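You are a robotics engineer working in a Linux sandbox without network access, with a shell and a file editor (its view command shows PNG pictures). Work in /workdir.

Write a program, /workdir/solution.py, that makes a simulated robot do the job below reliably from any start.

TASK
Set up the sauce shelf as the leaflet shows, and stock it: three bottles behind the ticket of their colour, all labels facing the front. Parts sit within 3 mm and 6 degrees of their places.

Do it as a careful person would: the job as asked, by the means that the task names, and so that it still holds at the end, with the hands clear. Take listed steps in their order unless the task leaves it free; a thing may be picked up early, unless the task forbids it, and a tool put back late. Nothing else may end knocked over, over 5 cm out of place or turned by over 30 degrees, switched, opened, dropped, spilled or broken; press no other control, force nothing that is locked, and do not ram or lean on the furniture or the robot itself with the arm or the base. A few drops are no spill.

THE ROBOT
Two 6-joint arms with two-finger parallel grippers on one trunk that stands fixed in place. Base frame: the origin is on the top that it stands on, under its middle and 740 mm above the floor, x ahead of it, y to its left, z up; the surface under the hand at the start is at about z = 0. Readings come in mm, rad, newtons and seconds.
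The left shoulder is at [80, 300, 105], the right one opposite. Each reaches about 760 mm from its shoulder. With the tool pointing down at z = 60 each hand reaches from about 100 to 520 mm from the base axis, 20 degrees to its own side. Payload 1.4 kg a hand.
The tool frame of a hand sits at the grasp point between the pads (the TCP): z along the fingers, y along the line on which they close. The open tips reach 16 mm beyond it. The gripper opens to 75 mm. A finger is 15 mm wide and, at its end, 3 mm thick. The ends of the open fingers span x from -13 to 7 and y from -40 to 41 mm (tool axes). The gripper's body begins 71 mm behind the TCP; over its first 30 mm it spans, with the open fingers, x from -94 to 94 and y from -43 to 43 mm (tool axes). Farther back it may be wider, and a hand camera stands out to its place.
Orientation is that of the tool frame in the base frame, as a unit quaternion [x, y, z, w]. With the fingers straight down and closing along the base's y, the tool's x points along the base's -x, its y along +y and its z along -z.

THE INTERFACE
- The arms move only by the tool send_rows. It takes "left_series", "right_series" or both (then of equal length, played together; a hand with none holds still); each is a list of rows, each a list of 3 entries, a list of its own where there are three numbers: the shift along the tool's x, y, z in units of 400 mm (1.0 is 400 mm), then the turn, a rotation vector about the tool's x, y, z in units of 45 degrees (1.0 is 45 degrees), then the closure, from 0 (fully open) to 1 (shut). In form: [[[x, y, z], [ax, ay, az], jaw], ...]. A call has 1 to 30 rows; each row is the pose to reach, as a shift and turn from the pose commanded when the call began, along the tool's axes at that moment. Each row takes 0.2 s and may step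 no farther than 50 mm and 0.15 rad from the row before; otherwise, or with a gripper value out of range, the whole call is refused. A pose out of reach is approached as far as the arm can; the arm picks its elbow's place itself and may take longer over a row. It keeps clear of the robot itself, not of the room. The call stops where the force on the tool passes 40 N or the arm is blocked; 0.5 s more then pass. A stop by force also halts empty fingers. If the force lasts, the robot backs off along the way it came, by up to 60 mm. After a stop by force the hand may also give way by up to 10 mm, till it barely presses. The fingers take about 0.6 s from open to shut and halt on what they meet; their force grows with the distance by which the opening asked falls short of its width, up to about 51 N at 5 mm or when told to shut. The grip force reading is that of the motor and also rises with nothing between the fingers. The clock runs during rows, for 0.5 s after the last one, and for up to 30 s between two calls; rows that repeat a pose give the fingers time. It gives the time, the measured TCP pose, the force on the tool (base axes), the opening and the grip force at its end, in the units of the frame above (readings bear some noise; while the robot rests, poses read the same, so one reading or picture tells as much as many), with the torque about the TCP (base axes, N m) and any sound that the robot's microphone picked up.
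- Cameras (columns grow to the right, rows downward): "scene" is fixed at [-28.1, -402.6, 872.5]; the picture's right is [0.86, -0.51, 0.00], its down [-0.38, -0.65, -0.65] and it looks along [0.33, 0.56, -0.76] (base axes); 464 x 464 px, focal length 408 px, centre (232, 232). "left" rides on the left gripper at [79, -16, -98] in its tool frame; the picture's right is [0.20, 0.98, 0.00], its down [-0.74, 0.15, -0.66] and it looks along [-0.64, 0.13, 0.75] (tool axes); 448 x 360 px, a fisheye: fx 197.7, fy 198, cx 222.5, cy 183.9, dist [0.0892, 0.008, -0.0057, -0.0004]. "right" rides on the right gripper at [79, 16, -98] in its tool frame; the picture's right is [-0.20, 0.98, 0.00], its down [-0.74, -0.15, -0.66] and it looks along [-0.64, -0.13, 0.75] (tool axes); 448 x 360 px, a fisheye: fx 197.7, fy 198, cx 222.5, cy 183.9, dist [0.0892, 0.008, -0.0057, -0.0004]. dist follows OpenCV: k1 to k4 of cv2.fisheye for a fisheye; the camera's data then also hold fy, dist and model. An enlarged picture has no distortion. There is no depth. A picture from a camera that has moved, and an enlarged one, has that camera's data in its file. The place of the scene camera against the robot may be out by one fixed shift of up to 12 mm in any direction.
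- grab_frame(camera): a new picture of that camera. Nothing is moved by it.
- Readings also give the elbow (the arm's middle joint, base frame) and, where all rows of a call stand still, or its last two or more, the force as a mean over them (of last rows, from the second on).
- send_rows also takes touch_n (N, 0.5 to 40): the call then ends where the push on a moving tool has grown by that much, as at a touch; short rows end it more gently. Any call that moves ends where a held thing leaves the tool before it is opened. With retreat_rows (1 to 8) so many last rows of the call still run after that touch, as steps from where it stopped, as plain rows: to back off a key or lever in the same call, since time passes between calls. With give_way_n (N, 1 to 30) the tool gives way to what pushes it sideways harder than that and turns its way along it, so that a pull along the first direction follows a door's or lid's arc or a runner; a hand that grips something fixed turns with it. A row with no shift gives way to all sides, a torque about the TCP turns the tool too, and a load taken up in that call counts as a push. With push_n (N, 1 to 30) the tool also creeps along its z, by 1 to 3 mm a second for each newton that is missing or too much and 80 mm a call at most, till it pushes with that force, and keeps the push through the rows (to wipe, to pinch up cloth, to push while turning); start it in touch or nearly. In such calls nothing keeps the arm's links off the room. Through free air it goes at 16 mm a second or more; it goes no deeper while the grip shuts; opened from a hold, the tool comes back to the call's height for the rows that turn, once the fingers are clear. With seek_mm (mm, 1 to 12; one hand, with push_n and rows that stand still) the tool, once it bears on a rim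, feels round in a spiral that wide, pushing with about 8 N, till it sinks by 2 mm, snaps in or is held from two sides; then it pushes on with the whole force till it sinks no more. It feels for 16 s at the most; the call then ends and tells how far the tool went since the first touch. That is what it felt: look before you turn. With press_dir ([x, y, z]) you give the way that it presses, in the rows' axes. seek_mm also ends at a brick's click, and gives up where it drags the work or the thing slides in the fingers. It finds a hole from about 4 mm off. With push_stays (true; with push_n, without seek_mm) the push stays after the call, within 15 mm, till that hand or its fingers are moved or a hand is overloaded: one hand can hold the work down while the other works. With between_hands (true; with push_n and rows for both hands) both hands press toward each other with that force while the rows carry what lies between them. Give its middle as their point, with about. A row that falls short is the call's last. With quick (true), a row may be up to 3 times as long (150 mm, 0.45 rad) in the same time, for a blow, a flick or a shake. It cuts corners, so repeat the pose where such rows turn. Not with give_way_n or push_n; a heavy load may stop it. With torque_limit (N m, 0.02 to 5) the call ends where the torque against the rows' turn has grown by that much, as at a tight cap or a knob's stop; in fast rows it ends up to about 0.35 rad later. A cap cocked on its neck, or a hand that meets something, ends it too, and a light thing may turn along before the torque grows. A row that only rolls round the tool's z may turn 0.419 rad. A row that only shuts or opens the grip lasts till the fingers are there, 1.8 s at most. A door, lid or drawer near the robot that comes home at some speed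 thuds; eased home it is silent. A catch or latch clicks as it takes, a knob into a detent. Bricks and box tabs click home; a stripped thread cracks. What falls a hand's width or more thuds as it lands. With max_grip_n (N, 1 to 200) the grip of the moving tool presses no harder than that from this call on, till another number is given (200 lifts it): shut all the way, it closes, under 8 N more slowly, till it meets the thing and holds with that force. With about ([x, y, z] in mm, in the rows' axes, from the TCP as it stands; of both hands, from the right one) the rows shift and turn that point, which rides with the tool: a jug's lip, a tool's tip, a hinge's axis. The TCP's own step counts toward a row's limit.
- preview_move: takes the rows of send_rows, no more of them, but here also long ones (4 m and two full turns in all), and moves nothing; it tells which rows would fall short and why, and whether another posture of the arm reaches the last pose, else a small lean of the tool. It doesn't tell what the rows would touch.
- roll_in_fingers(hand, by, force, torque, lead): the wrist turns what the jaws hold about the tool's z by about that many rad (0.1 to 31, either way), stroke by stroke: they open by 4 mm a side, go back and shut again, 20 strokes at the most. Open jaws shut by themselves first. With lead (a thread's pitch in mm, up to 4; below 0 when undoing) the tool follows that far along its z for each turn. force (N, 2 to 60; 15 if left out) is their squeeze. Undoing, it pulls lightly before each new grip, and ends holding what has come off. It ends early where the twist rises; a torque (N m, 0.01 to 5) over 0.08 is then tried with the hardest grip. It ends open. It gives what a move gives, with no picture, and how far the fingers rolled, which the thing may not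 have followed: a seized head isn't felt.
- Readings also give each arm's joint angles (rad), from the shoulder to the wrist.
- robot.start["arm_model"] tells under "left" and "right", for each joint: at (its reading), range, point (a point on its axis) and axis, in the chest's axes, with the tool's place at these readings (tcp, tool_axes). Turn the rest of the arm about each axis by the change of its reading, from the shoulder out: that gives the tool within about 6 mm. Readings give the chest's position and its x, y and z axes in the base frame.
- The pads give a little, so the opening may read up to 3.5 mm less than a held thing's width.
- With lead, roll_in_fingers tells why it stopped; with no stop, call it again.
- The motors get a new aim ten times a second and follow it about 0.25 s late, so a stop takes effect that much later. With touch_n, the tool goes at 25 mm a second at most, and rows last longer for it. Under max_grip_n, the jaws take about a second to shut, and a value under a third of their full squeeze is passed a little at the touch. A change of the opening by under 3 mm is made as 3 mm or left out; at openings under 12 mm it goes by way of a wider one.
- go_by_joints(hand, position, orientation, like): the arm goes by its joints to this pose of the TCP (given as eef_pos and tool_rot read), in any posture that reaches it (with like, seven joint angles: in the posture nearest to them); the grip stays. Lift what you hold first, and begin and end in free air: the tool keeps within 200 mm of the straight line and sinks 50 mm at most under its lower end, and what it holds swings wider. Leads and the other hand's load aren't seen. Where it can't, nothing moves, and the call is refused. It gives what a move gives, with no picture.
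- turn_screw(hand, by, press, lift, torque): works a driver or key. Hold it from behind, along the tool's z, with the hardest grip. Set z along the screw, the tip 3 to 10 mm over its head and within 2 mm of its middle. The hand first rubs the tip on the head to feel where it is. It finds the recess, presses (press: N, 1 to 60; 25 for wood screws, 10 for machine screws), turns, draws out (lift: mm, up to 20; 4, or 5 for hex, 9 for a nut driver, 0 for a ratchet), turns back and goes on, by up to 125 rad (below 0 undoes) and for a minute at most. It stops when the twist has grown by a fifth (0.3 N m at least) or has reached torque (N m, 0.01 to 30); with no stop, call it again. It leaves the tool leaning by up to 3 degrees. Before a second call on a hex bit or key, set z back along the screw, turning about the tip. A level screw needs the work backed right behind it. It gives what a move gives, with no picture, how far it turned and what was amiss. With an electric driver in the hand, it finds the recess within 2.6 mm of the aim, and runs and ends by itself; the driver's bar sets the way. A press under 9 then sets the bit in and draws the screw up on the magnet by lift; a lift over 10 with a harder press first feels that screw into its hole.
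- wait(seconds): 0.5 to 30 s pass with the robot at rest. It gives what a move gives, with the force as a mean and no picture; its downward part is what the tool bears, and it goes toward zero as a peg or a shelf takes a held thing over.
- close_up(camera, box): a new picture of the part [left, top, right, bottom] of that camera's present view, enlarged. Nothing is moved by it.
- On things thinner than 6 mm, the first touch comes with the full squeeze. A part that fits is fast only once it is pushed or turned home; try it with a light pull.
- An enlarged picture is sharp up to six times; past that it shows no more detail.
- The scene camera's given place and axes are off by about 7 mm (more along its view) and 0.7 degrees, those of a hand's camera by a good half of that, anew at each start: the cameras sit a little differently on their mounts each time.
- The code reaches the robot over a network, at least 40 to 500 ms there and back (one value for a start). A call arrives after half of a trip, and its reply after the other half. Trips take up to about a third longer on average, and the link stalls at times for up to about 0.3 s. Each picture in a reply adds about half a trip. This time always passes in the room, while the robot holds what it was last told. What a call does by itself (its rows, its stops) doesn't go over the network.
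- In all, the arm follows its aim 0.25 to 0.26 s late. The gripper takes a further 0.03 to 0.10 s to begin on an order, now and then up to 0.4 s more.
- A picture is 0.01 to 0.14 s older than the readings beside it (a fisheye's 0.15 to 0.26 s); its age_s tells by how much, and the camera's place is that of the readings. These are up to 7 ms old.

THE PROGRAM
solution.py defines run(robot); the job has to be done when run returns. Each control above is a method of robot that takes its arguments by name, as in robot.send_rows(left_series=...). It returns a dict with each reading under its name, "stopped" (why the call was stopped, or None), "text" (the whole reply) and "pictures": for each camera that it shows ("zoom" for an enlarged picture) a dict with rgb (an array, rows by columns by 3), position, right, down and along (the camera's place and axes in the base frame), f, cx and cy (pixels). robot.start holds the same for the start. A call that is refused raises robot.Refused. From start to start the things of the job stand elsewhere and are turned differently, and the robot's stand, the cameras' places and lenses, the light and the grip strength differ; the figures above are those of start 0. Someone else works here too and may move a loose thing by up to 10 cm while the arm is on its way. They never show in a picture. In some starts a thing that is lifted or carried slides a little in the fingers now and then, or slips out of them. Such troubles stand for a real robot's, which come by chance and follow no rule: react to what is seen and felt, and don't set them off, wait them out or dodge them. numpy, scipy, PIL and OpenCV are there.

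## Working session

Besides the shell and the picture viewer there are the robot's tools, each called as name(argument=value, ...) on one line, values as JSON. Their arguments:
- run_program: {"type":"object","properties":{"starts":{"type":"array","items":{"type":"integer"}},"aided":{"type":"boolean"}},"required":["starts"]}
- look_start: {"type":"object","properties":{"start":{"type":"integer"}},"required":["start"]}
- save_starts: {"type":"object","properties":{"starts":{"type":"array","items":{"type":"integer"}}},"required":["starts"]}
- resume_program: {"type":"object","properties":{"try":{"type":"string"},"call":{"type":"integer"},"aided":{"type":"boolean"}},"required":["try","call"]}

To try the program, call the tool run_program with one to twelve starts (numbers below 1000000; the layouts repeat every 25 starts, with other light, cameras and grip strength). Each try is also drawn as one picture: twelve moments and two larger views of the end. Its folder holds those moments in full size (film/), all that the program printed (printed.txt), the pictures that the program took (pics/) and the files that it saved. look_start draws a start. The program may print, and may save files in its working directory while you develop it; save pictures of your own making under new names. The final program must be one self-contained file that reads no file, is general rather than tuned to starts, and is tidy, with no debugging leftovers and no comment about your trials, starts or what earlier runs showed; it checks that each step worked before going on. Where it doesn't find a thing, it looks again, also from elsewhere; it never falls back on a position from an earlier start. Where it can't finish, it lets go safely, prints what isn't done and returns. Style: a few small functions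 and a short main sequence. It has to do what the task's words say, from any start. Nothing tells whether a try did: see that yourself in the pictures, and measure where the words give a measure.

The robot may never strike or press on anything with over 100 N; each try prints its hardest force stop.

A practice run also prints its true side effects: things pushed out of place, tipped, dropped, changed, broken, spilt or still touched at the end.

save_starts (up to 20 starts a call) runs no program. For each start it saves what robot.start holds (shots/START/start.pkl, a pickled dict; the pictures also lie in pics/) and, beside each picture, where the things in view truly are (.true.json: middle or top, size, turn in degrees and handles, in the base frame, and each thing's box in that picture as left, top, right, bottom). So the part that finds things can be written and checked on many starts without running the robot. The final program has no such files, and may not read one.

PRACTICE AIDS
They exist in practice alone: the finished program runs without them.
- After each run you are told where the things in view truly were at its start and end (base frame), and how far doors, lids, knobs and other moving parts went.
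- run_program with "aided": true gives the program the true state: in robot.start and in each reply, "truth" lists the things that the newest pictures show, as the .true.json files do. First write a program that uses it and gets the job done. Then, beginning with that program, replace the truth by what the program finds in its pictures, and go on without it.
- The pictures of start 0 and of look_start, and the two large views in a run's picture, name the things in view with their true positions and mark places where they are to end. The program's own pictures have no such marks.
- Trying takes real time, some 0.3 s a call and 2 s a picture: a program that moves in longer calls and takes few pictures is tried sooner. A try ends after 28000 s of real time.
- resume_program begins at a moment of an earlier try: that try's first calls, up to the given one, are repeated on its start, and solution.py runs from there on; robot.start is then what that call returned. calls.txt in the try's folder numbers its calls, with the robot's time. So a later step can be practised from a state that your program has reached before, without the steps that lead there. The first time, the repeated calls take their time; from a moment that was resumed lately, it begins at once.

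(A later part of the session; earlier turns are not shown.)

run_program(starts=[0])

```text
start 0: the program ran to its end; ended at 38 s after 31 calls; force stops 0; side effects: none; picture: runs/005_start0/film.png
truly, at the start (base frame, mm): shelf deck middle [288.0, 204.0, 18.0], turned -94.0 degrees; lane divider middle [387.0, 381.0, 48.0], turned 7.0 degrees; lane divider middle [382.0, 414.0, 48.0], turned 7.0 degrees; lane divider middle [378.0, 448.0, 48.0], turned 7.0 degrees; lane divider middle [373.0, 482.0, 48.0], turned 7.0 degrees; front fence middle [369.0, 516.0, 45.0], turned 7.0 degrees; back board middle [358.0, 601.0, 94.0], turned 7.0 degrees; header sign middle [364.0, 557.0, 30.0], turned 7.0 degrees; price ticket middle [186.0, -116.0, 30.0], turned -60.0 degrees; mild sauce bottle middle [305.0, -75.0, 59.0], turned -55.0 degrees; mild sauce bottle middle [452.0, 94.0, 59.0], turned -144.0 degrees; mild sauce bottle middle [607.0, -103.0, 59.0], turned -105.0 degrees; price ticket middle [108.0, 19.0, 30.0], turned -60.0 degrees; medium sauce bottle middle [305.0, -174.0, 59.0], turned -146.0 degrees; medium sauce bottle middle [392.0, -12.0, 59.0], turned -13.0 degrees; medium sauce bottle middle [469.0, 7.0, 59.0], turned -160.0 degrees
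truly, at the end (base frame, mm): shelf deck middle [288.0, 204.0, 18.0], turned -94.0 degrees; lane divider middle [387.0, 381.0, 48.0], turned 7.0 degrees; lane divider middle [382.0, 414.0, 48.0], turned 7.0 degrees; lane divider middle [378.0, 448.0, 48.0], turned 7.0 degrees; lane divider middle [373.0, 482.0, 48.0], turned 7.0 degrees; front fence middle [369.0, 516.0, 45.0], turned 7.0 degrees; back board middle [358.0, 601.0, 94.0], turned 7.0 degrees; header sign middle [364.0, 557.0, 30.0], turned 7.0 degrees; price ticket middle [186.0, -116.0, 30.0], turned -60.0 degrees; mild sauce bottle middle [305.0, -75.0, 59.0], turned -55.0 degrees; mild sauce bottle middle [452.0, 94.0, 59.0], turned -144.0 degrees; mild sauce bottle middle [607.0, -103.0, 59.0], turned -105.0 degrees; price ticket middle [108.0, 19.0, 30.0], turned -60.0 degrees; medium sauce bottle middle [305.0, -174.0, 59.0], turned -146.0 degrees; medium sauce bottle middle [392.0, -12.0, 59.0], turned -13.0 degrees; medium sauce bottle middle [469.0, 7.0, 59.0], turned -160.0 degrees
3, 0.003]
left_wrist_force: [2.4, 0.3, 1.0]
left_mean force: [2.0, 0.05, 0.74]
left_ft_torque: [-0.05, -0.07, -0.02]
left_finger_gap: 38.0
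left_grasp_force: 0.0
left_joint angles: [-0.002, 0.253, 0.0, 1.449, 1.433, 1.566, 0.0]
left_elbow: [146.0, 300.0, 361.1]
left joints allow a turn about the tool's z of: [2.094, -2.094]
23.90097403526306
== .75 [] None
clock: 34.3
left_eef_pos: [354.6, 299.7, 147.6]
left_tool_rot: [-0.002, 1.0, -0.003, 0.003]
left_wrist_force: [2.2, 0.7, 0.7]
left_mean force: [2.38, 0.3, 0.73]
left_ft_torque: [-0.06, -0.05, 0.01]
left_finger_gap: 19.0
left_grasp_force: 0.0
left_joint angles: [-0.002, 0.253, 0.0, 1.449, 1.433, 1.566, 0.0]
left_elbow: [146.0, 300.0, 361.1]
left joints allow a turn about the tool's z of: [2.094, -2.094]
24.72118067741394
== shut [] None
clock: 35.5
left_eef_pos: [354.5, 299.7, 147.6]
left_tool_rot: [-0.002, 1.0, -0.003, 0.003]
left_wrist_force: [2.9, 0.4, 0.9]
left_mean force: [2.59, -0.09, 0.81]
left_ft_torque: [-0.05, -0.03, 0.0]
left_finger_gap: 0.0
left_grasp_force: 39.4
left_joint angles: [-0.002, 0.253, 0.0, 1.449, 1.433, 1.566, 0.0]
left_elbow: [146.0, 300.0, 361.1]
left joints allow a turn about the tool's z of: [2.094, -2.094]
25.395886421203613
== touch [] stopped in row 2 (left hand): the force on the tool changed by as much as was asked; the commanded pose now lies on the row's line, as far along as the tool got
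clock: 36.9
left_eef_pos: [351.1, 299.9, 143.4]
left_tool_rot: [-0.002, 1.0, -0.003, -0.004]
left_wrist_force: [0.5, -0.4, -0.4]
left_ft_torque: [0.01, -0.01, 0.01]
left_finger_gap: 0.0
left_grasp_force: 39.4
left_joint angles: [-0.003, 0.253, 0.0, 1.47, 1.429, 1.564, 0.0]
left_elbow: [146.0, 300.0, 361.1]
left joints allow a turn about the tool's z of: [2.094, -2.094]
stopped in row 2 (left hand): the force on the tool changed by as much as was asked; the commanded pose now lies on the row's line, as far along as the tool got
26.64088463783264
== up [] None
clock: 38.2
left_eef_pos: [352.0, 299.5, 170.0]
left_tool_rot: [-0.002, 1.0, -0.002, 0.005]
left_wrist_force: [-5.7, -0.2, -4.6]
left_ft_torque: [0.04, -0.12, -0.09]
left_finger_gap: 0.0
left_grasp_force: 39.4
left_joint angles: [-0.002, 0.255, 0.0, 1.356, 1.522, 1.566, 0.002]
left_elbow: [147.2, 300.0, 360.9]
left hand out of reach, approached as far as the arm can: row 2 (row 2: joint 4 at its end (1 is at the shoulder); short by 8.0 mm and 0.0 rad)
left joints allow a turn about the tool's z of: [2.094, -2.094]
27.43458604812622
```

```bash
cd /workdir; grep -v -e elbow -e finger_gap -e grasp_force -e "joints allow" -e torque -e "^clock" -e "mean force" runs/005_start0/printed.txt | sed 's/left_//' | tr '\n' ' ' | sed 's/==/\n==/g' | cut -c1-600
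```

```text
/workdir/runs/005_start0 ['.link', 'solution.py', 'printed.txt', 'pics'] True 2 
== pv [] None left hand would fall short: row 2, 3, 4, 5, 6, 7, 8, 9, 10 (row 2: joint 4 at its end (1 is at the shoulder); short by 5.0 mm and 0.0 rad; no clear posture reaches the last pose from here) 
== still [] None eef_pos: [397.9, 294.7, 116.3] tool_rot: [-0.002, 1.0, -0.004, -0.004] wrist_force: [0.0, -0.1, -0.8] joint angles: [0.009, 0.438, 0.0, 1.325, 1.386, 1.56, 0.012] 1.0702605247497559 
== up [] None eef_pos: [398.2, 295.0, 153.5] tool_rot: [-0.002, 1.0, -0.005, 0.004] wrist_force: [-5.2, 0.3, -3.6] joint angles: [0.009, 0.442, 0.0, 1.169, 1.524, 1.56, 0.012] left hand out of reach, approached as far as the arm can: row 3 (row 3: joint 4 at its end (1 is at the shoulder); short by 16.0 mm and 0.0 rad) 2.020310640335083 
== wait [] None eef_pos: [398.4, 295.0, 153.4] tool_rot: [-0.002, 1.0, -0.005, 0.004] wrist_force: [-6.5, 0.1, -3.2] joint angles: [0.009, 0.442, 0.0, 1.168, 1.522, 1.56, 0.012] 3.013434886932373 
== down [] None eef_pos: [396.7, 294.8, 102.6] tool_rot: [-0.002, 1.0, -0.004, -0.007] wrist_force: [2.8, 0.3, 2.2] joint angles: [0.009, 0.438, 0.0, 1.381, 1.337, 1.56, 0.012] 3.93025279045105 
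== up [] None eef_pos: [398.3, 295.1, 151.4] tool_rot: [-0.002, 1.0, -0.005, 0.003] wrist_force: [-5.1, 0.9, -2.7] joint angles: [0.009, 0.442, 0.0, 1.175, 1.517, 1.56, 0.012] 5.3191893100738525 
== x1 [] None eef_pos: [398.4, 295.0, 151.5] tool_rot: [-0.002, 1.0, -0.005, 0.004] wrist_force: [-1.1, 0.0, -1.1] joint angles: [0.009, 0.442, 0.0, 1.176, 1.517, 1.56, 0.012] 6.024259090423584 
== x1 [] None eef_pos: [398.4, 294.6, 151.6] tool_rot: [-0.002, 1.0, -0.005, 0.004] wrist_force: [2.7, 0.1, 0.4] joint angles: [0.01, 0.442, 0.0, 1.176, 1.515, 1.56, 0.012] 6.8938281536102295 
== x1 [] None eef_pos: [397.8, 295.0, 150.8] tool_rot: [-0.002, 1.0, -0.005, 0.003] wrist_force: [1.8, -0.5, 1.0] joint angles: [0.009, 0.44, 0.0, 1.18, 1.515, 1.56, 0.012] 7.5009777545928955 
== x1 [] None eef_pos: [397.0, 295.0, 150.5] tool_rot: [-0.002, 1.0, -0.005, 0.002] wrist_force: [3.3, -0.3, 1.7] joint angles: [0.009, 0.44, 0.0, 1.183, 1.515, 1.56, 0.012] 8.097270250320435 
== x1 [] None eef_pos: [395.8, 295.2, 149.3] tool_rot: [-0.002, 1.0, -0.005, -0.002] wrist_force: [4.0, -0.2, 1.9] joint angles: [0.009, 0.44, 0.0, 1.19, 1.515, 1.56, 0.012] 9.210227251052856 
== x1 [] None eef_pos: [394.5, 295.1, 147.8] tool_rot: [-0.002, 1.0, -0.004, -0.004] wrist_force: [4.4, -0.1, 1.6] joint angles: [0.009, 0.44, 0.0, 1.196, 1.515, 1.56, 0.012] 9.97460126876831 
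== y1 [] None eef_pos: [394.5, 295.4, 147.8] tool_rot: [-0.002, 1.0, -0.004, -0.004] wrist_force: [3.8, 0.1, 1.4] joint angles: [0.007, 0.44, 0.0, 1.196, 1.515, 1.56, 0.012] 10.668797731399536 
== y1 [] None eef_pos: [394.2, 296.0, 147.7] tool_rot: [-0.003, 1.0, -0.004, -0.005] wrist_force: [2.5, 0.1, 0.6] joint angles: [0.005, 0.44, 0.0, 1.197, 1.515, 1.56, 0.01] 11.50081205368042 
== y1 [] None eef_pos: [394.3, 297.0, 148.0] tool_rot: [-0.004, 1.0, -0.004, -0.005] wrist_force: [4.4, -1.1, 1.5] joint angles: [0.003, 0.44, 0.0, 1.197, 1.515, 1.562, 0.01] 12.168927669525146 
== y1 [] None eef_pos: [394.3, 298.0, 147.9] tool_rot: [-0.004, 1.0, -0.004, -0.005] wrist_force: [4.0, -0.7, 2.1] joint angles: [0.0, 0.44, 0.0, 1.197, 1.515, 1.562, 0.007] 13.227442026138306 
== y1 [] None eef_pos: [394.4, 298.5, 148.0] tool_rot: [-0.004, 1.0, -0.004, -0.004] wrist_force: [4.8, -0.6, 2.4] joint angles: [-0.002, 0.44, 0.0, 1.197, 1.515, 1.562, 0.007] 13.953885316848755 
== y1 [] None eef_pos: [394.2, 299.8, 147.6] tool_rot: [-0.004, 1.0, -0.004, -0.005] wrist_force: [5.2, -0.6, 3.4] joint angles: [-0.005, 0.44, 0.0, 1.199, 1.513, 1.562, 0.003] 14.583467483520508 
== tilt [] None eef_pos: [390.7, 300.1, 148.7] tool_rot: [-0.003, 0.968, -0.006, 0.25] wrist_force: [4.2, -0.1, 3.1] joint angles: [-0.007, -0.072, 0.0, 1.834, 0.874, 1.557, 0.002] 15.709919929504395 
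== tilt back [] None eef_pos: [390.5, 300.5, 150.7] tool_rot: [-0.004, 1.0, -0.004, 0.004] wrist_force: [-6.1, -0.1, -3.7] joint angles: [-0.007, 0.403, 0.0, 1.232, 1.496, 1.562, 0.0] 16.75264072418213 
== far [] None eef_pos: [390.9, 300.5, 157.0] tool_rot: [-0.003, 1.0, -0.004, 0.007] wrist_force: [-3.9, 0.0, -2.4] joint angles: [-0.007, 0.405, 0.0, 1.204, 1.517, 1.562, 0.0] left hand out of reach, approached as far as the arm can: row 1 (row 1: joint 4 at its end (1 is at the shoulder); short by 13.0 mm and 0.0 rad) 17.818284273147583 
== back [] None eef_pos: [389.4, 299.5, 128.5] tool_rot: [-0.003, 1.0, -0.004, -0.003] wrist_force: [-0.5, 0.1, 0.4] joint angles: [-0.003, 0.403, 0.0, 1.326, 1.419, 1.562, 0.002] 18.902896642684937 
== grab ['left'] None taken 20.026808977127075 
== gbj [] None eef_pos: [355.4, 299.7, 147.9] tool_rot: [-0.002, 1.0, -0.003, 0.005] wrist_force: [5.6, -0.5, 1.4] joint angles: [-0.002, 0.253, 0.0, 1.447, 1.431, 1.566, 0.002] 20.8298659324646 
== still [] None eef_pos: [355.3, 299.6, 147.8] tool_rot: [-0.002, 1.0, -0.003, 0.004] wrist_force: [4.1, 0.0, 1.5] joint angles: [-0.002, 0.253, 0.0, 1.447, 1.431, 1.566, 0.0] 21.59321689605713 
== shut [] None eef_pos: [354.9, 299.7, 147.5] tool_rot: [-0.002, 1.0, -0.003, 0.003] wrist_force: [3.8, 0.5, 0.5] joint angles: [-0.003, 0.253, 0.0, 1.449, 1.433, 1.566, 0.0] 23.122859477996826 
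== half [] None eef_pos: [354.6, 299.8, 147.6] tool_rot: [-0.002, 1.0, -0.003, 0.003] wrist_force: [2.4, 0.3, 1.0] joint angles: [-0.002, 0.253, 0.0, 1.449, 1.433, 1.566, 0.0] 23.90097403526306 
== .75 [] None eef_pos: [354.6, 299.7, 147.6] tool_rot: [-0.002, 1.0, -0.003, 0.003] wrist_force: [2.2, 0.7, 0.7] joint angles: [-0.002, 0.253, 0.0, 1.449, 1.433, 1.566, 0.0] 24.72118067741394 
== shut [] None eef_pos: [354.5, 299.7, 147.6] tool_rot: [-0.002, 1.0, -0.003, 0.003] wrist_force: [2.9, 0.4, 0.9] joint angles: [-0.002, 0.253, 0.0, 1.449, 1.433, 1.566, 0.0] 25.395886421203613 
== touch [] stopped in row 2 (left hand): the force on the tool changed by as much as was asked; the commanded pose now lies on the row's line, as far along as the tool got eef_pos: [351.1, 299.9, 143.4] tool_rot: [-0.002, 1.0, -0.003, -0.004] wrist_force: [0.5, -0.4, -0.4] joint angles: [-0.003, 0.253, 0.0, 1.47, 1.429, 1.564, 0.0] stopped in row 2 (left hand): the force on the tool changed by as much as was asked; the commanded pose now lies on the row's line, as far along as the tool got 26.64088463783264 
== up [] None eef_pos: [352.0, 299.5, 170.0] tool_rot: [-0.002, 1.0, -0.002, 0.005] wrist_force: [-5.7, -0.2, -4.6] joint angles: [-0.002, 0.255, 0.0, 1.356, 1.522, 1.566, 0.002] left hand out of reach, approached as far as the arm can: row 2 (row 2: joint 4 at its end (1 is at the shoulder); short by 8.0 mm and 0.0 rad) 27.43458604812622 
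```

```bash
cd /workdir; cat > tmp/kin0.py <<'E'
import pickle, numpy as np
from scipy.spatial.transform import Rotation as Rot
np.set_printoptions(precision=2,suppress=True,linewidth=200)
def T_axis(a,p,t):
    a=np.array(a)/np.linalg.norm(a);R=Rot.from_rotvec(a*t).as_matrix();T=np.eye(4);T[:3,:3]=R;T[:3,3]=p-R@p;return T
for s in [0,1,3,7,9,10,12,15,18,20]:
    d=pickle.load(open(f'shots/{s}/start.pkl','rb'))
    print(s,d['chest position'],d['chest axes'],d['left_eef_pos'],d['left_tool_rot'],d['right_eef_pos'])
    for h in ['left','right']:
        m=d['arm_model'][h]
        q0=np.array([0,0,0,np.pi/2,np.pi/2,np.pi/2,0])
        T=np.eye(4);pts=[];ax=[]
        for i in [0,1,3,4,5,6]:
            pts.append(T[:3,:3]@m['point'][i]+T[:3,3]);ax.append(T[:3,:3]@m['axis'][i])
            T=T@T_axis(m['axis'][i],np.array(m['point'][i]),q0[i]-m['at'][i])
        if s in(0,10): print(np.array(ax).ravel(), m['range'])
        print('  ',np.array(pts).ravel(),T[:3,:3]@m['tcp']+T[:3,3],(T[:3,:3]@np.array(m['tool_axes']).T).ravel()*100)
    for h in ['left','right']:
        c=d['pictures'][h];R=Rot.from_quat(d[h+'_tool_rot']).as_matrix()
        print('   cam',R.T@(c['position']-d[h+'_eef_pos']),(R.T@np.array([c['right'],c['down'],c['along']]).T).T.ravel()*100,c['f'],c['fy'],c['cx'],c['cy'],c['dist']*100,c['rgb'].shape)
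E
python3 tmp/kin0.py
```

```text
0 [0.2, -0.1, 104.9] [[1.0, 0.0, 0.0], [0.0, 1.0, 0.0], [0.0, 0.0, 1.0]] [397.9, 294.9, 116.3] [-0.002, 1.0, -0.005, -0.004] [398.2, -295.3, 121.4]
[ 0.  0. -1.  0.  1.  0.  0.  1.  0.  0.  1.  0.  1. -0.  0. -0.  0.  1.] [[-2.58309, 3.01942], [-1.53589, 2.05949], [0.0, 0.0], [0.03491, 3.05433], [-1.53589, 1.53589], [0.03491, 3.10669], [-2.05949, 2.05949]]
   [ 60.   300.   -40.9   80.   299.97   0.    79.92 299.93 264.04 324.97 299.99 324.09 364.45 300.02 250.1  324.93 300.01 214.78] [280.97 299.99  83.72] [-100.      0.01    0.      0.01  100.     -0.     -0.01    0.   -100.  ]
[ 0.  0.  1. -0.  1.  0. -0.  1.  0. -0.  1.  0. -1. -0.  0. -0. -0. -1.] [[-2.58309, 3.01942], [-1.53589, 2.05949], [0.0, 0.0], [0.03491, 3.05433], [-1.53589, 1.53589], [0.03491, 3.10669], [-2.05949, 2.05949]]
   [  60.   -300.    -40.9    80.   -299.94    0.     80.04 -299.98  264.04  325.   -299.98  324.01  364.54 -299.95  250.02  324.95 -299.98  214.68] [ 281.01 -300.03   83.71] [-100.     -0.01   -0.01   -0.01  100.     -0.      0.01    0.   -100.  ]
   cam [ 78.65 -15.97 -97.82] [ 20.16  97.95  -0.09 -73.92  15.16 -65.61 -64.26  13.28  75.47] 197.7 198.0 222.5 183.9 [ 8.92  0.8  -0.57 -0.04] (360, 448, 3)
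   cam [ 77.96  16.77 -97.32] [-20.35  97.91  -0.08 -73.87 -15.4  -65.63 -64.26 -13.29  75.45] 197.7 198.0 222.5 183.9 [ 8.92  0.8  -0.57 -0.04] (360, 448, 3)
1 [0.0, -0.1, 105.1] [[1.0, 0.0, 0.0], [0.0, 1.0, 0.0], [0.0, 0.0, 1.0]] [396.5, 294.8, 115.3] [0.0, 1.0, -0.006, -0.007] [399.4, -294.4, 120.9]
   [ 60.   300.   -40.9   80.   299.98   0.    80.   299.97 263.99 325.01 300.02 323.96 364.56 300.06 250.01 325.06 300.05 214.75] [281.02 299.98  83.7 ] [-100.     -0.     -0.01   -0.    100.     -0.01    0.01   -0.01 -100.  ]
   [  60.   -300.    -40.9    80.   -299.98    0.     79.96 -299.94  264.    324.96 -300.02  324.06  364.45 -299.97  250.03  324.96 -299.99  214.74] [ 281.02 -299.98   83.74] [-100.      0.01    0.01    0.01  100.     -0.01   -0.01   -0.01 -100.  ]
   cam [ 77.98 -16.58 -97.83] [ 20.43  97.89  -0.03 -73.78  15.39 -65.73 -64.34  13.45  75.36] 197.7 198.0 222.5 183.9 [ 8.92  0.8  -0.57 -0.04] (360, 448, 3)
   cam [ 78.93  14.94 -96.75] [-20.16  97.95  -0.15 -73.76 -15.28 -65.77 -64.44 -13.16  75.33] 197.7 198.0 222.5 183.9 [ 8.92  0.8  -0.57 -0.04] (360, 448, 3)
3 [-0.0, -0.1, 104.9] [[1.0, 0.0, 0.0], [0.0, 1.0, 0.0], [0.0, 0.0, 1.0]] [399.5, 294.2, 107.6] [-0.002, 1.0, -0.007, -0.001] [397.8, -294.6, 120.5]
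   [ 60.   300.   -40.9   80.   299.97   0.    80.01 300.01 264.09 325.02 300.02 324.03 364.49 300.05 250.02 324.97 299.99 214.73] [280.99 299.95  83.71] [-100.     -0.     -0.      0.01  100.     -0.01   -0.     -0.01 -100.  ]
   [  60.   -300.    -40.9    80.   -299.97    0.     79.97 -299.95  264.05  324.94 -300.    324.05  364.5  -300.03  250.02  324.98 -300.03  214.72] [ 281.01 -299.97   83.69] [-100.      0.      0.      0.    100.      0.     -0.01    0.01 -100.  ]
   cam [ 78.36 -16.06 -98.03] [ 20.26  97.92   0.04 -73.89  15.31 -65.61 -64.26  13.26  75.47] 197.7 198.0 222.5 183.9 [ 8.92  0.8  -0.57 -0.04] (360, 448, 3)
   cam [ 78.72  14.87 -97.12] [-20.12  97.94   0.07 -73.92 -15.15 -65.63 -64.27 -13.26  75.45] 197.7 198.0 222.5 183.9 [ 8.92  0.8  -0.57 -0.04] (360, 448, 3)
7 [-0.0, 0.2, 105.2] [[1.0, 0.0, 0.0], [0.0, 1.0, 0.0], [0.0, 0.0, 1.0]] [399.5, 294.5, 116.6] [0.0, 1.0, -0.005, -0.002] [398.8, -294.8, 120.8]
   [ 60.   300.   -40.9   80.   300.01   0.    79.94 299.95 264.02 324.95 299.95 324.04 364.48 300.05 250.06 325.   300.   214.74] [281.02 300.02  83.69] [-100.     -0.01    0.02   -0.01  100.     -0.     -0.02   -0.   -100.  ]
   [  60.   -300.    -40.9    80.   -299.97    0.     79.97 -299.97  264.05  324.97 -299.92  324.1   364.47 -299.94  250.03  324.93 -299.94  214.78] [ 281.01 -299.95   83.72] [-100.     -0.01    0.01   -0.02  100.      0.01   -0.01   -0.   -100.  ]
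   cam [ 78.49 -16.88 -97.92] [ 20.24  97.93   0.07 -73.78  15.29 -65.74 -64.39  13.26  75.35] 197.7 198.0 222.5 183.9 [ 8.92  0.8  -0.57 -0.04] (360, 448, 3)
   cam [ 79.79  15.93 -97.3 ] [-20.29  97.91  -0.14 -73.76 -15.38 -65.75 -64.41 -13.23  75.34] 197.7 198.0 222.5 183.9 [ 8.92  0.8  -0.57 -0.04] (360, 448, 3)
9 [0.1, -0.0, 104.9] [[1.0, 0.0, 0.0], [0.0, 1.0, 0.0], [0.0, 0.0, 1.0]] [392.2, 295.7, 112.3] [-0.002, 1.0, -0.003, -0.015] [380.4, -405.8, 122.0]
   [ 60.   300.   -40.9   80.   299.96   0.    80.02 299.94 264.   324.96 300.02 324.04 364.54 300.01 250.02 325.   299.96 214.79] [280.99 300.03  83.78] [-100.      0.01    0.02    0.01  100.     -0.     -0.01   -0.   -100.  ]
   [  60.   -300.    -40.9    80.   -299.95    0.     79.92 -299.99  264.04  324.94 -300.    324.01  364.41 -299.97  250.03  324.99 -299.99  214.7 ] [ 280.95 -300.04   83.73] [-100.     -0.01   -0.01   -0.01  100.     -0.01    0.     -0.   -100.  ]
   cam [ 78.34 -15.89 -97.9 ] [ 20.11  97.95   0.2  -73.77  15.28 -65.76 -64.43  13.08  75.34] 197.7 198.0 222.5 183.9 [ 8.92  0.8  -0.57 -0.04] (360, 448, 3)
   cam [ 78.48  15.41 -97.72] [-20.27  97.92  -0.07 -73.75 -15.3  -65.77 -64.41 -13.29  75.34] 197.7 198.0 222.5 183.9 [ 8.92  0.8  -0.57 -0.04] (360, 448, 3)
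10 [0.0, 0.1, 104.8] [[1.0, 0.0, 0.0], [0.0, 1.0, 0.0], [0.0, 0.0, 1.0]] [195.8, 526.0, 115.8] [-0.003, 1.0, 0.003, -0.001] [398.6, -294.8, 121.3]
[ 0.  0. -1.  0.  1.  0.  0.  1. -0.  0.  1. -0.  1. -0. -0.  0. -0.  1.] [[-2.58309, 3.01942], [-1.53589, 2.05949], [0.0, 0.0], [0.03491, 3.05433], [-1.53589, 1.53589], [0.03491, 3.10669], [-2.05949, 2.05949]]
   [ 60.   300.   -40.9   79.99 299.98   0.    80.01 300.   264.01 325.08 299.95 324.02 364.51 300.01 250.01 325.01 299.97 214.72] [280.96 299.98  83.74] [-100.      0.     -0.02    0.    100.      0.      0.01    0.   -100.  ]
[ 0.  0.  1. -0.  1.  0. -0.  1.  0. -0.  1.  0. -1. -0. -0.  0. -0. -1.] [[-2.58309, 3.01942], [-1.53589, 2.05949], [0.0, 0.0], [0.03491, 3.05433], [-1.53589, 1.53589], [0.03491, 3.10669], [-2.05949, 2.05949]]
   [  60.   -300.    -40.9    80.   -299.96    0.     79.98 -300.    264.05  325.   -300.02  324.09  364.42 -300.02  250.02  324.98 -299.97  214.76] [ 280.98 -300.04   83.79] [-100.      0.      0.01    0.    100.     -0.     -0.02   -0.   -100.  ]
   cam [ 78.79 -15.84 -97.84] [ 20.2   97.95  -0.06 -73.92  15.2  -65.62 -64.24  13.3   75.46] 197.7 198.0 222.5 183.9 [ 8.92  0.8  -0.57 -0.04] (360, 448, 3)
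   cam [ 77.85  16.02 -97.18] [-20.31  97.92   0.05 -73.86 -15.29 -65.66 -64.28 -13.37  75.42] 197.7 198.0 222.5 183.9 [ 8.92  0.8  -0.57 -0.04] (360, 448, 3)
12 [-0.0, -0.0, 105.1] [[1.0, 0.0, 0.0], [0.0, 1.0, 0.0], [0.0, 0.0, 1.0]] [190.0, 622.2, 121.3] [0.0, 1.0, 0.002, 0.007] [398.2, -295.2, 121.0]
   [ 60.   300.   -40.9   79.95 299.99   0.    80.   300.02 264.09 324.95 299.97 324.08 364.46 299.98 250.02 325.01 300.01 214.77] [281.01 299.99  83.69] [-100.      0.01   -0.01    0.    100.     -0.      0.01    0.   -100.  ]
   [  60.   -300.    -40.9    80.   -299.97    0.     80.01 -299.93  264.05  324.92 -300.04  324.05  364.5  -300.06  250.02  324.99 -300.05  214.72] [ 280.93 -300.04   83.79] [-100.      0.01   -0.      0.01  100.      0.01    0.01    0.   -100.  ]
   cam [ 78.44 -16.11 -97.77] [ 20.36  97.9   -0.2  -73.84  15.21 -65.7  -64.29  13.53  75.39] 197.7 198.0 222.5 183.9 [ 8.92  0.8  -0.57 -0.04] (360, 448, 3)
   cam [ 78.29  15.23 -97.23] [-20.28  97.92  -0.28 -73.81 -15.48 -65.68 -64.35 -13.12  75.41] 197.7 198.0 222.5 183.9 [ 8.92  0.8  -0.57 -0.04] (360, 448, 3)
15 [-0.1, 0.0, 105.1] [[1.0, 0.0, 0.0], [0.0, 1.0, 0.0], [0.0, 0.0, 1.0]] [398.7, 294.7, 114.2] [-0.002, 1.0, -0.006, -0.002] [399.4, -294.8, 119.9]
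   [ 60.   300.   -40.9   80.   299.96   0.    80.02 299.98 264.   324.98 299.94 324.   364.47 299.97 250.05 325.01 299.96 214.7 ] [281.02 300.02  83.71] [-100.     -0.     -0.01    0.    100.      0.01    0.      0.01 -100.  ]
   [  60.   -300.    -40.9    80.   -299.98    0.     79.98 -300.01  264.01  324.92 -299.95  324.1   364.46 -299.99  250.09  325.   -300.05  214.78] [ 281.02 -299.96   83.78] [-100.      0.      0.01    0.01  100.      0.01   -0.02    0.   -100.  ]
   cam [ 78.95 -15.76 -97.7 ] [ 20.29  97.92   0.01 -73.91  15.32 -65.58 -64.21  13.29  75.49] 197.7 198.0 222.5 183.9 [ 8.92  0.8  -0.57 -0.04] (360, 448, 3)
   cam [ 77.33  16.48 -97.25] [-20.16  97.94   0.02 -73.92 -15.2  -65.61 -64.26 -13.24  75.47] 197.7 198.0 222.5 183.9 [ 8.92  0.8  -0.57 -0.04] (360, 448, 3)
18 [-0.2, 0.0, 104.9] [[1.0, 0.0, 0.0], [0.0, 1.0, 0.0], [0.0, 0.0, 1.0]] [188.5, 624.6, 119.2] [0.006, 1.0, 0.005, -0.003] [397.6, -294.9, 121.9]
   [ 60.   300.   -40.9   80.   299.98   0.    80.01 299.95 264.05 325.   299.98 324.01 364.44 299.98 250.08 324.98 299.97 214.71] [280.96 299.96  83.73] [-100.     -0.      0.01    0.    100.      0.01   -0.01    0.   -100.  ]
   [  60.   -300.    -40.9    80.   -299.95    0.     80.01 -300.01  264.05  324.98 -299.95  324.07  364.51 -300.03  250.02  324.97 -299.98  214.73] [ 280.99 -300.03   83.69] [-100.     -0.01   -0.     -0.01  100.     -0.      0.      0.   -100.  ]
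   cam [ 78.4  -15.96 -97.79] [ 20.39  97.9    0.01 -73.78  15.36 -65.73 -64.35  13.4   75.36] 197.7 198.0 222.5 183.9 [ 8.92  0.8  -0.57 -0.04] (360, 448, 3)
   cam [ 77.39  16.47 -97.28] [-20.    97.98  -0.06 -73.91 -15.14 -65.64 -64.32 -13.08  75.44] 197.7 198.0 222.5 183.9 [ 8.92  0.8  -0.57 -0.04] (360, 448, 3)
20 [0.0, 0.1, 104.9] [[1.0, 0.0, 0.0], [0.0, 1.0, 0.0], [0.0, 0.0, 1.0]] [193.3, 526.3, 110.7] [0.001, 1.0, 0.003, -0.004] [307.2, -295.2, 125.2]
   [ 60.   300.   -40.9   80.01 300.03  -0.    80.04 299.95 263.99 325.05 299.95 324.01 364.51 300.02 249.96 325.01 300.   214.71] [281.04 299.96  83.66] [-100.      0.01   -0.01    0.    100.     -0.      0.01   -0.   -100.  ]
   [  60.   -300.    -40.9    80.   -300.      0.     79.93 -300.02  264.04  324.93 -300.03  324.06  364.48 -300.01  250.11  324.97 -299.99  214.75] [ 281.03 -300.02   83.8 ] [-100.      0.      0.01    0.    100.     -0.     -0.01   -0.   -100.  ]
   cam [ 78.55 -16.77 -97.88] [ 20.39  97.9    0.13 -73.87  15.47 -65.6  -64.25  13.27  75.47] 197.7 198.0 222.5 183.9 [ 8.92  0.8  -0.57 -0.04] (360, 448, 3)
   cam [ 78.21  16.52 -95.45] [-20.38  97.9   -0.04 -73.85 -15.41 -65.64 -64.27 -13.35  75.45] 197.7 198.0 222.5 183.9 [ 8.92  0.8  -0.57 -0.04] (360, 448, 3)
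```

```bash
mkdir -p /workdir/src; cd /workdir/src; cat > geo.py <<'E'
import numpy as np
from scipy.spatial.transform import Rotation

rad = np.radians


def turn(axis, angle):
    """Rotation matrices about base axis 0, 1 or 2; the angle may be an array."""
    angle = np.asarray(angle, float)
    out = np.zeros(angle.shape + (3, 3))
    i, j = (axis + 1) % 3, (axis + 2) % 3
    out[..., axis, axis] = 1
    out[..., i, i] = out[..., j, j] = np.cos(angle)
    out[..., j, i] = np.sin(angle)
    out[..., i, j] = -np.sin(angle)
    return out


def pose(p=(0, 0, 0), R=np.eye(3)):
    p, R = np.asarray(p, float), np.asarray(R, float)
    T = np.zeros(np.broadcast_shapes(p.shape[:-1], R.shape[:-2]) + (4, 4))
    T[..., :3, :3], T[..., :3, 3], T[..., 3, 3] = R, p, 1
    return T


def flat(x, y, yaw, z=0.0):
    return pose((x, y, z), turn(2, yaw))


def inv(T):
    Rt = np.swapaxes(T[..., :3, :3], -1, -2)
    return pose(-(Rt @ T[..., :3, 3:])[..., 0], Rt)


def carry(T, points):
    return np.asarray(points, float) @ np.swapaxes(T[..., :3, :3], -1, -2) + T[..., None, :3, 3]


def at(T, point):
    return T[..., :3, :3] @ np.asarray(point, float) + T[..., :3, 3]


def twist(x):
    return pose(x[:3], Rotation.from_rotvec(x[3:6]).as_matrix())


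def untwist(T):
    return np.r_[T[:3, 3], Rotation.from_matrix(T[:3, :3]).as_rotvec()]


def yaw_of(T):
    return np.arctan2(T[..., 1, 0], T[..., 0, 0])


def wrap(angle):
    return (angle + np.pi) % (2 * np.pi) - np.pi


DOWN = np.diag([-1.0, 1.0, -1.0])
BASE = {"left": np.array([60.0, 300.0, 0.0]), "right": np.array([60.0, -300.0, 0.0])}
SHOULDER = np.array([20.0, 0.0, 105.0])
UPPER, FORE, WRIST = 264.0, np.array([245.0, 0.0, 60.0]), 74.0
TCP_FROM_WRIST = np.array([44.0, 0.0, 166.3])
LOW = np.array([-2.58, -1.535, 0.035, -1.535, -1.535, -2.059])
HIGH = np.array([2.58, 2.059, 3.054, 1.535, 1.535, 2.059])


def joints_of(side, read):
    s = -1 if side == "left" else 1
    return np.array([s * read[0], read[1], read[3], read[4], s * (np.pi / 2 - read[5]), -s * read[6]])


def joints_to(side, q):
    s = -1 if side == "left" else 1
    return [s * q[0], q[1], 0.0, q[2], q[3], np.pi / 2 - s * q[4], -s * q[5]]


def chain(side, q):
    """Tool pose and the points of shoulder, elbow, wrist pitch and wrist centre."""
    q = np.asarray(q, float)
    pan = turn(2, q[..., 0])
    pitch = pan @ turn(1, q[..., 1] + q[..., 2] + q[..., 3] - np.pi)
    shoulder = BASE[side] + pan @ SHOULDER
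    elbow = shoulder + (pan @ turn(1, q[..., 1]))[..., 2] * UPPER
    fore = elbow + pan @ turn(1, q[..., 1] + q[..., 2] - np.pi / 2) @ FORE
    wrist = fore - pitch[..., 2] * WRIST
    R = pitch @ turn(0, q[..., 4]) @ turn(2, q[..., 5]) @ DOWN
    return pose(wrist + R @ TCP_FROM_WRIST, R), np.stack([shoulder, elbow, fore, wrist], -2)


def fk(side, q):
    return chain(side, q)[0]


def ik(side, T):
    """Joint angles for tool poses, and how far (rad) they stay from the arm's limits."""
    R = T[..., :3, :3]
    w = T[..., :3, 3] - R @ TCP_FROM_WRIST - BASE[side]
    pan = np.arctan2(w[..., 1], w[..., 0])
    M = turn(2, -pan) @ R @ DOWN
    pitch = np.arctan2(M[..., 0, 2], M[..., 2, 2])
    yaw = -np.arcsin(np.clip(M[..., 1, 2], -1, 1))
    roll = np.arctan2(M[..., 1, 0], M[..., 1, 1])
    r = np.hypot(w[..., 0], w[..., 1]) - SHOULDER[0] + WRIST * np.sin(pitch)
    z = w[..., 2] - SHOULDER[2] + WRIST * np.cos(pitch)
    fore = np.linalg.norm(FORE)
    c = (r * r + z * z - UPPER ** 2 - fore ** 2) / (2 * UPPER * fore)
    bend = np.arccos(np.clip(c, -1, 1))
    lift = np.arctan2(r, z) - np.arctan2(fore * np.sin(bend), UPPER + fore * np.cos(bend))
    elbow = bend + np.arctan2(FORE[2], FORE[0])
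    q = np.stack([pan, lift, elbow, pitch + np.pi - lift - elbow, yaw, roll], -1)
    margin = np.minimum(q - LOW, HIGH - q).min(-1)
    return q, np.minimum(margin, np.where(c < 1, 0.5 * (bend - 0.3), 0.85 - c))


def tool_axes(heading, lean=0.0, side_lean=0.0):
    """Fingers down, leaning ahead along the heading; the camera is behind them."""
    return turn(2, heading) @ turn(1, -np.asarray(lean, float)) @ turn(0, side_lean) @ DOWN
E
cat > arm0.py <<'E'
from geo import *
import pickle
LOG=[]
class Arm:
    def __init__(s,robot,side):
        s.robot,s.side=robot,side
        s.take(robot.start); s.jaw=0.
        s.cmd=s.read.copy(); s.synced=False
    def take(s,r):
        s.r=r
        s.read=pose(r[s.side+'_eef_pos'],Rotation.from_quat(r[s.side+'_tool_rot']).as_matrix())
        s.q=joints_of(s.side,r[s.side+'_joint angles']); s.gap=r[s.side+'_finger_gap']; s.force=np.array(r[s.side+'_wrist_force'])
    def jump(s,T):
        q,m=ik(s.side,T)
        assert m>0,(q,m)
        r=s.robot.go_by_joints(hand=s.side,position=T[:3,3].tolist(),orientation=Rotation.from_matrix(T[:3,:3]).as_quat().tolist(),like=[float(x) for x in joints_to(s.side,q)])
        s.cmd=T.copy(); s.take(r); s.log('jump'); return r
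    def log(s,tag,**k):
        LOG.append(dict(tag=tag,side=s.side,cmd=s.cmd.copy(),read=s.read.copy(),q=s.q.copy(),r={a:b for a,b in s.r.items()},**k))
    def rows(s,poses,jaw=None,**kw):
        if jaw is not None: s.jaw=jaw
        for i in range(0,len(poses),30):
            ch=poses[i:i+30]; rows=[]
            for T in ch:
                x=untwist(inv(s.cmd)@T); rows.append([(x[:3]/400).tolist(),(x[3:]/(np.pi/4)).tolist(),float(s.jaw)])
            r=s.robot.send_rows(**{s.side+'_series':rows},**kw); s.cmd=ch[-1].copy(); s.take(r); s.log('rows')
            if r['stopped'] or 'out of reach' in r['text']: print('STOP',r['stopped'],r['text'].split('\n')[-2:])
        return r
    def line(s,T,step=30,ang=.12,hold=0,**kw):
        x=untwist(inv(s.cmd)@T); n=int(max(1,np.ceil(np.linalg.norm(x[:3])/step),np.ceil(np.linalg.norm(x[3:])/ang)))
        return s.rows([s.cmd@twist(x*(i+1)/n) for i in range(n)]+[T]*hold,**kw)
    def goj(s,T,**kw):
        q0,_=ik(s.side,s.cmd); q1,m=ik(s.side,T); assert m>0,(q1,m)
        n=int(max(1,np.ceil(np.abs(q1-q0).sum()/.1)))
        P=fk(s.side,q0+np.outer(np.arange(1,n+1)/n,q1-q0))
        k=1
        while True:
            idx=sorted(set(list(range(n-1,-1,-(k+1))))); Q=[s.cmd]+[P[i] for i in idx]
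            st=np.array([untwist(inv(a)@b) for a,b in zip(Q,Q[1:])])
            if k>3 or np.linalg.norm(st[:,:3],axis=1).max()>45 or np.linalg.norm(st[:,3:],axis=1).max()>.14: break
            k+=1
        idx=sorted(set(list(range(n-1,-1,-k))))
        Q=[P[i] for i in idx]; out=[]; prev=s.cmd
        for T2 in Q:
            x=untwist(inv(prev)@T2); m=int(max(1,np.ceil(np.linalg.norm(x[:3])/48),np.ceil(np.linalg.norm(x[3:])/.145)))
            out+=[prev@twist(x*(i+1)/m) for i in range(m)]; prev=T2
        return s.rows(out,**kw)
    def grip(s,gap,**kw): return s.rows([s.cmd],jaw=1-gap/75,**kw)
    def snap(s,box=None,cam=None,tag=''):
        cam=cam or s.side
        r=s.robot.grab_frame(camera=cam) if box is None else s.robot.close_up(camera=cam,box=[int(b) for b in box])
        p=list(r['pictures'].values())[0]; s.log('pic',pic=p,cam=cam,name=tag,truth=r.get('truth')); return p
def save(): pickle.dump(LOG,open('log.pkl','wb'))
E
cd /workdir; cat > solution.py <<'E'
import sys; sys.path.insert(0,'/workdir/src')
from arm0 import *
def run(robot):
    L=Arm(robot,'left')
    print(L.q, ik('left',L.read), fk('left',L.q)[:3,3], L.read[:3,3])
    L.jump(pose((330,260,150),tool_axes(0,rad(10))))
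    rng=np.random.default_rng(0); n=0
    while n<36:
        h=rng.uniform(-2.2,1.4); lean=rad(rng.uniform(-10,50)); sl=rad(rng.uniform(-25,25))
        R=tool_axes(h,lean,sl)
        T=pose(np.array([288,214,36])+rng.uniform(-70,70,3)*[1,1,0]-R[:,2]*rng.uniform(100,200),R)
        q,m=ik('left',T)
        if m<.05 or T[2,3]<130 or T[0,3]>400 or T[1,3]>340 or abs(q[4])>.9 or np.hypot(T[0,3]-60,T[1,3]-300)<190: continue
        q0,_=ik('left',L.cmd); P=fk('left',q0+np.outer(np.linspace(0,1,20),q-q0))
        if P[:,2,3].min()<125 or P[:,1,3].min()<100: continue
        L.goj(T); L.snap(); n+=1
    save()
E
python3 -c "
import sys; sys.path.insert(0,'src')
from geo import *
import pickle
d=pickle.load(open('shots/12/start.pkl','rb'))
for s in ['left','right']:
    q=joints_of(s,d[s+'_joint angles']); T=fk(s,q); print(T[:3,3],d[s+'_eef_pos'],Rotation.from_matrix(T[:3,:3]).as_quat(),d[s+'_tool_rot'],q,ik(s,T))
"
```

```text
[190.15070489 622.05979824 121.28946093] [190.0, 622.2, 121.3] [2.85901649e-05 9.99971405e-01 2.12678739e-03 7.25712346e-03] [0.0, 1.0, 0.002, 0.007] [ 1.08        0.354       1.419       1.358      -0.01079633 -1.08      ] (array([ 1.08      ,  0.354     ,  1.419     ,  1.358     , -0.01079633,
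       -1.08      ]), np.float64(0.17699999999999982))
[ 398.23733692 -295.05291878  120.46484339] [398.2, -295.2, 121.0] [ 5.51434220e-04  9.99921691e-01  4.28646994e-03 -1.17445436e-02] [0.001, 1.0, 0.004, -0.012] [ 0.009       0.456       1.285       1.424       0.00879633 -0.01      ] (array([ 0.009     ,  0.456     ,  1.285     ,  1.424     ,  0.00879633,
       -0.01      ]), np.float64(0.11099999999999999))
```

run_program(starts=[0,25,50])

```text
start 0: the program ran to its end; ended at 130 s after 74 calls; force stops 0; side effects: none; picture: runs/006_start0/film.png
truly, at the start (base frame, mm): shelf deck middle [288.0, 204.0, 18.0], turned -94.0 degrees; lane divider middle [387.0, 381.0, 48.0], turned 7.0 degrees; lane divider middle [382.0, 414.0, 48.0], turned 7.0 degrees; lane divider middle [378.0, 448.0, 48.0], turned 7.0 degrees; lane divider middle [373.0, 482.0, 48.0], turned 7.0 degrees; front fence middle [369.0, 516.0, 45.0], turned 7.0 degrees; back board middle [358.0, 601.0, 94.0], turned 7.0 degrees; header sign middle [364.0, 557.0, 30.0], turned 7.0 degrees; price ticket middle [186.0, -116.0, 30.0], turned -60.0 degrees; mild sauce bottle middle [305.0, -75.0, 59.0], turned -55.0 degrees; mild sauce bottle middle [452.0, 94.0, 59.0], turned -144.0 degrees; mild sauce bottle middle [607.0, -103.0, 59.0], turned -105.0 degrees; price ticket middle [108.0, 19.0, 30.0], turned -60.0 degrees; medium sauce bottle middle [305.0, -174.0, 59.0], turned -146.0 degrees; medium sauce bottle middle [392.0, -12.0, 59.0], turned -13.0 degrees; medium sauce bottle middle [469.0, 7.0, 59.0], turned -160.0 degrees
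truly, at the end (base frame, mm): shelf deck middle [288.0, 204.0, 18.0], turned -94.0 degrees; lane divider middle [387.0, 381.0, 48.0], turned 7.0 degrees; lane divider middle [382.0, 414.0, 48.0], turned 7.0 degrees; lane divider middle [378.0, 448.0, 48.0], turned 7.0 degrees; lane divider middle [373.0, 482.0, 48.0], turned 7.0 degrees; front fence middle [369.0, 516.0, 45.0], turned 7.0 degrees; back board middle [358.0, 601.0, 94.0], turned 7.0 degrees; header sign middle [364.0, 557.0, 30.0], turned 7.0 degrees; price ticket middle [186.0, -116.0, 30.0], turned -60.0 degrees; mild sauce bottle middle [305.0, -75.0, 59.0], turned -55.0 degrees; mild sauce bottle middle [452.0, 94.0, 59.0], turned -144.0 degrees; mild sauce bottle middle [607.0, -103.0, 59.0], turned -105.0 degrees; price ticket middle [108.0, 19.0, 30.0], turned -60.0 degrees; medium sauce bottle middle [305.0, -174.0, 59.0], turned -146.0 degrees; medium sauce bottle middle [392.0, -12.0, 59.0], turned -13.0 degrees; medium sauce bottle middle [469.0, 7.0, 59.0], turned -160.0 degrees
[-0.009       0.438       1.325       1.386      -0.00879633  0.012     ] (array([-0.00850702,  0.43759854,  1.32535079,  1.38653795, -0.01008324,
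        0.01246721]), np.float64(0.14846204774363314)) [398.11279746 294.96604485 116.21706378] [397.9 294.9 116.3]

start 25: the program ran to its end; ended at 134 s after 74 calls; force stops 0; side effects: none; picture: runs/006_start25/film.png
truly, at the start (base frame, mm): shelf deck middle [288.0, 204.0, 18.0], turned -94.0 degrees; lane divider middle [387.0, 381.0, 48.0], turned 7.0 degrees; lane divider middle [382.0, 414.0, 48.0], turned 7.0 degrees; lane divider middle [378.0, 448.0, 48.0], turned 7.0 degrees; lane divider middle [373.0, 482.0, 48.0], turned 7.0 degrees; front fence middle [369.0, 516.0, 45.0], turned 7.0 degrees; back board middle [358.0, 601.0, 94.0], turned 7.0 degrees; header sign middle [364.0, 557.0, 30.0], turned 7.0 degrees; price ticket middle [186.0, -116.0, 30.0], turned -60.0 degrees; mild sauce bottle middle [305.0, -75.0, 59.0], turned -55.0 degrees; mild sauce bottle middle [452.0, 94.0, 59.0], turned -144.0 degrees; mild sauce bottle middle [607.0, -103.0, 59.0], turned -105.0 degrees; price ticket middle [108.0, 19.0, 30.0], turned -60.0 degrees; medium sauce bottle middle [305.0, -174.0, 59.0], turned -146.0 degrees; medium sauce bottle middle [392.0, -12.0, 59.0], turned -13.0 degrees; medium sauce bottle middle [469.0, 7.0, 59.0], turned -160.0 degrees
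truly, at the end (base frame, mm): shelf deck middle [288.0, 204.0, 18.0], turned -94.0 degrees; lane divider middle [387.0, 381.0, 48.0], turned 7.0 degrees; lane divider middle [382.0, 414.0, 48.0], turned 7.0 degrees; lane divider middle [378.0, 448.0, 48.0], turned 7.0 degrees; lane divider middle [373.0, 482.0, 48.0], turned 7.0 degrees; front fence middle [369.0, 516.0, 45.0], turned 7.0 degrees; back board middle [358.0, 601.0, 94.0], turned 7.0 degrees; header sign middle [364.0, 557.0, 30.0], turned 7.0 degrees; price ticket middle [186.0, -116.0, 30.0], turned -60.0 degrees; mild sauce bottle middle [305.0, -75.0, 59.0], turned -55.0 degrees; mild sauce bottle middle [452.0, 94.0, 59.0], turned -144.0 degrees; mild sauce bottle middle [607.0, -103.0, 59.0], turned -105.0 degrees; price ticket middle [108.0, 19.0, 30.0], turned -60.0 degrees; medium sauce bottle middle [305.0, -174.0, 59.0], turned -146.0 degrees; medium sauce bottle middle [392.0, -12.0, 59.0], turned -13.0 degrees; medium sauce bottle middle [469.0, 7.0, 59.0], turned -160.0 degrees
[-0.009       0.438       1.326       1.386      -0.01079633  0.012     ] (array([-0.00824609,  0.43753492,  1.32663335,  1.38532165, -0.01008118,
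        0.01220628]), np.float64(0.14967835263617002)) [397.88188499 294.635536   116.01531739] [397.9 295.  116. ]

start 50: the program ran to its end; ended at 107 s after 74 calls; force stops 0; side effects: none; picture: runs/006_start50/film.png
truly, at the start (base frame, mm): shelf deck middle [288.0, 204.0, 18.0], turned -94.0 degrees; lane divider middle [387.0, 381.0, 48.0], turned 7.0 degrees; lane divider middle [382.0, 414.0, 48.0], turned 7.0 degrees; lane divider middle [378.0, 448.0, 48.0], turned 7.0 degrees; lane divider middle [373.0, 482.0, 48.0], turned 7.0 degrees; front fence middle [369.0, 516.0, 45.0], turned 7.0 degrees; back board middle [358.0, 601.0, 94.0], turned 7.0 degrees; header sign middle [364.0, 557.0, 30.0], turned 7.0 degrees; price ticket middle [186.0, -116.0, 30.0], turned -60.0 degrees; mild sauce bottle middle [305.0, -75.0, 59.0], turned -55.0 degrees; mild sauce bottle middle [452.0, 94.0, 59.0], turned -144.0 degrees; mild sauce bottle middle [607.0, -103.0, 59.0], turned -105.0 degrees; price ticket middle [108.0, 19.0, 30.0], turned -60.0 degrees; medium sauce bottle middle [305.0, -174.0, 59.0], turned -146.0 degrees; medium sauce bottle middle [392.0, -12.0, 59.0], turned -13.0 degrees; medium sauce bottle middle [469.0, 7.0, 59.0], turned -160.0 degrees
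truly, at the end (base frame, mm): shelf deck middle [288.0, 204.0, 18.0], turned -94.0 degrees; lane divider middle [387.0, 381.0, 48.0], turned 7.0 degrees; lane divider middle [382.0, 414.0, 48.0], turned 7.0 degrees; lane divider middle [378.0, 448.0, 48.0], turned 7.0 degrees; lane divider middle [373.0, 482.0, 48.0], turned 7.0 degrees; front fence middle [369.0, 516.0, 45.0], turned 7.0 degrees; back board middle [358.0, 601.0, 94.0], turned 7.0 degrees; header sign middle [364.0, 557.0, 30.0], turned 7.0 degrees; price ticket middle [186.0, -116.0, 30.0], turned -60.0 degrees; mild sauce bottle middle [305.0, -75.0, 59.0], turned -55.0 degrees; mild sauce bottle middle [452.0, 94.0, 59.0], turned -144.0 degrees; mild sauce bottle middle [607.0, -103.0, 59.0], turned -105.0 degrees; price ticket middle [108.0, 19.0, 30.0], turned -60.0 degrees; medium sauce bottle middle [305.0, -174.0, 59.0], turned -146.0 degrees; medium sauce bottle middle [392.0, -12.0, 59.0], turned -13.0 degrees; medium sauce bottle middle [469.0, 7.0, 59.0], turned -160.0 degrees
[-0.009       0.438       1.326       1.386      -0.01079633  0.012     ] (array([-0.00824824,  0.43712747,  1.32682472,  1.3855377 , -0.0100812 ,
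        0.01220843]), np.float64(0.14946229755147877)) [397.88188499 294.635536   116.01531739] [397.8 295.  116.1]
```

```bash
ls /workdir/runs
```

```text
002_start1
004_start10
005_start0
006_start0
006_start25
006_start50
```

```bash
cd /workdir; python3 - <<'E'
import pickle,numpy as np
from PIL import Image
L=pickle.load(open('runs/006_start0/log.pkl','rb'))
ims=[l['pic']['rgb'] for l in L if l['tag']=='pic'][:9]
Image.fromarray(np.vstack([np.hstack(ims[i*3:i*3+3]) for i in range(3)])).save('tmp/a.png')
E
ls -la --time-style=full-iso runs/006_start*/log.pkl runs/006_start*/solution.py
```

```text
-rw-r--r-- 1 agent agent 17545215 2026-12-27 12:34:37.091833024 +0000 runs/006_start0/log.pkl
-rw-r--r-- 1 agent agent      840 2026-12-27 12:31:56.302027568 +0000 runs/006_start0/solution.py
-rw-r--r-- 1 agent agent 17545255 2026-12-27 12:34:38.439832964 +0000 runs/006_start25/log.pkl
-rw-r--r-- 1 agent agent      840 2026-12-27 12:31:55.962505498 +0000 runs/006_start25/solution.py
-rw-r--r-- 1 agent agent 17545270 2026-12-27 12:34:19.463833816 +0000 runs/006_start50/log.pkl
-rw-r--r-- 1 agent agent      840 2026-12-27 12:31:55.305862254 +0000 runs/006_start50/solution.py
```

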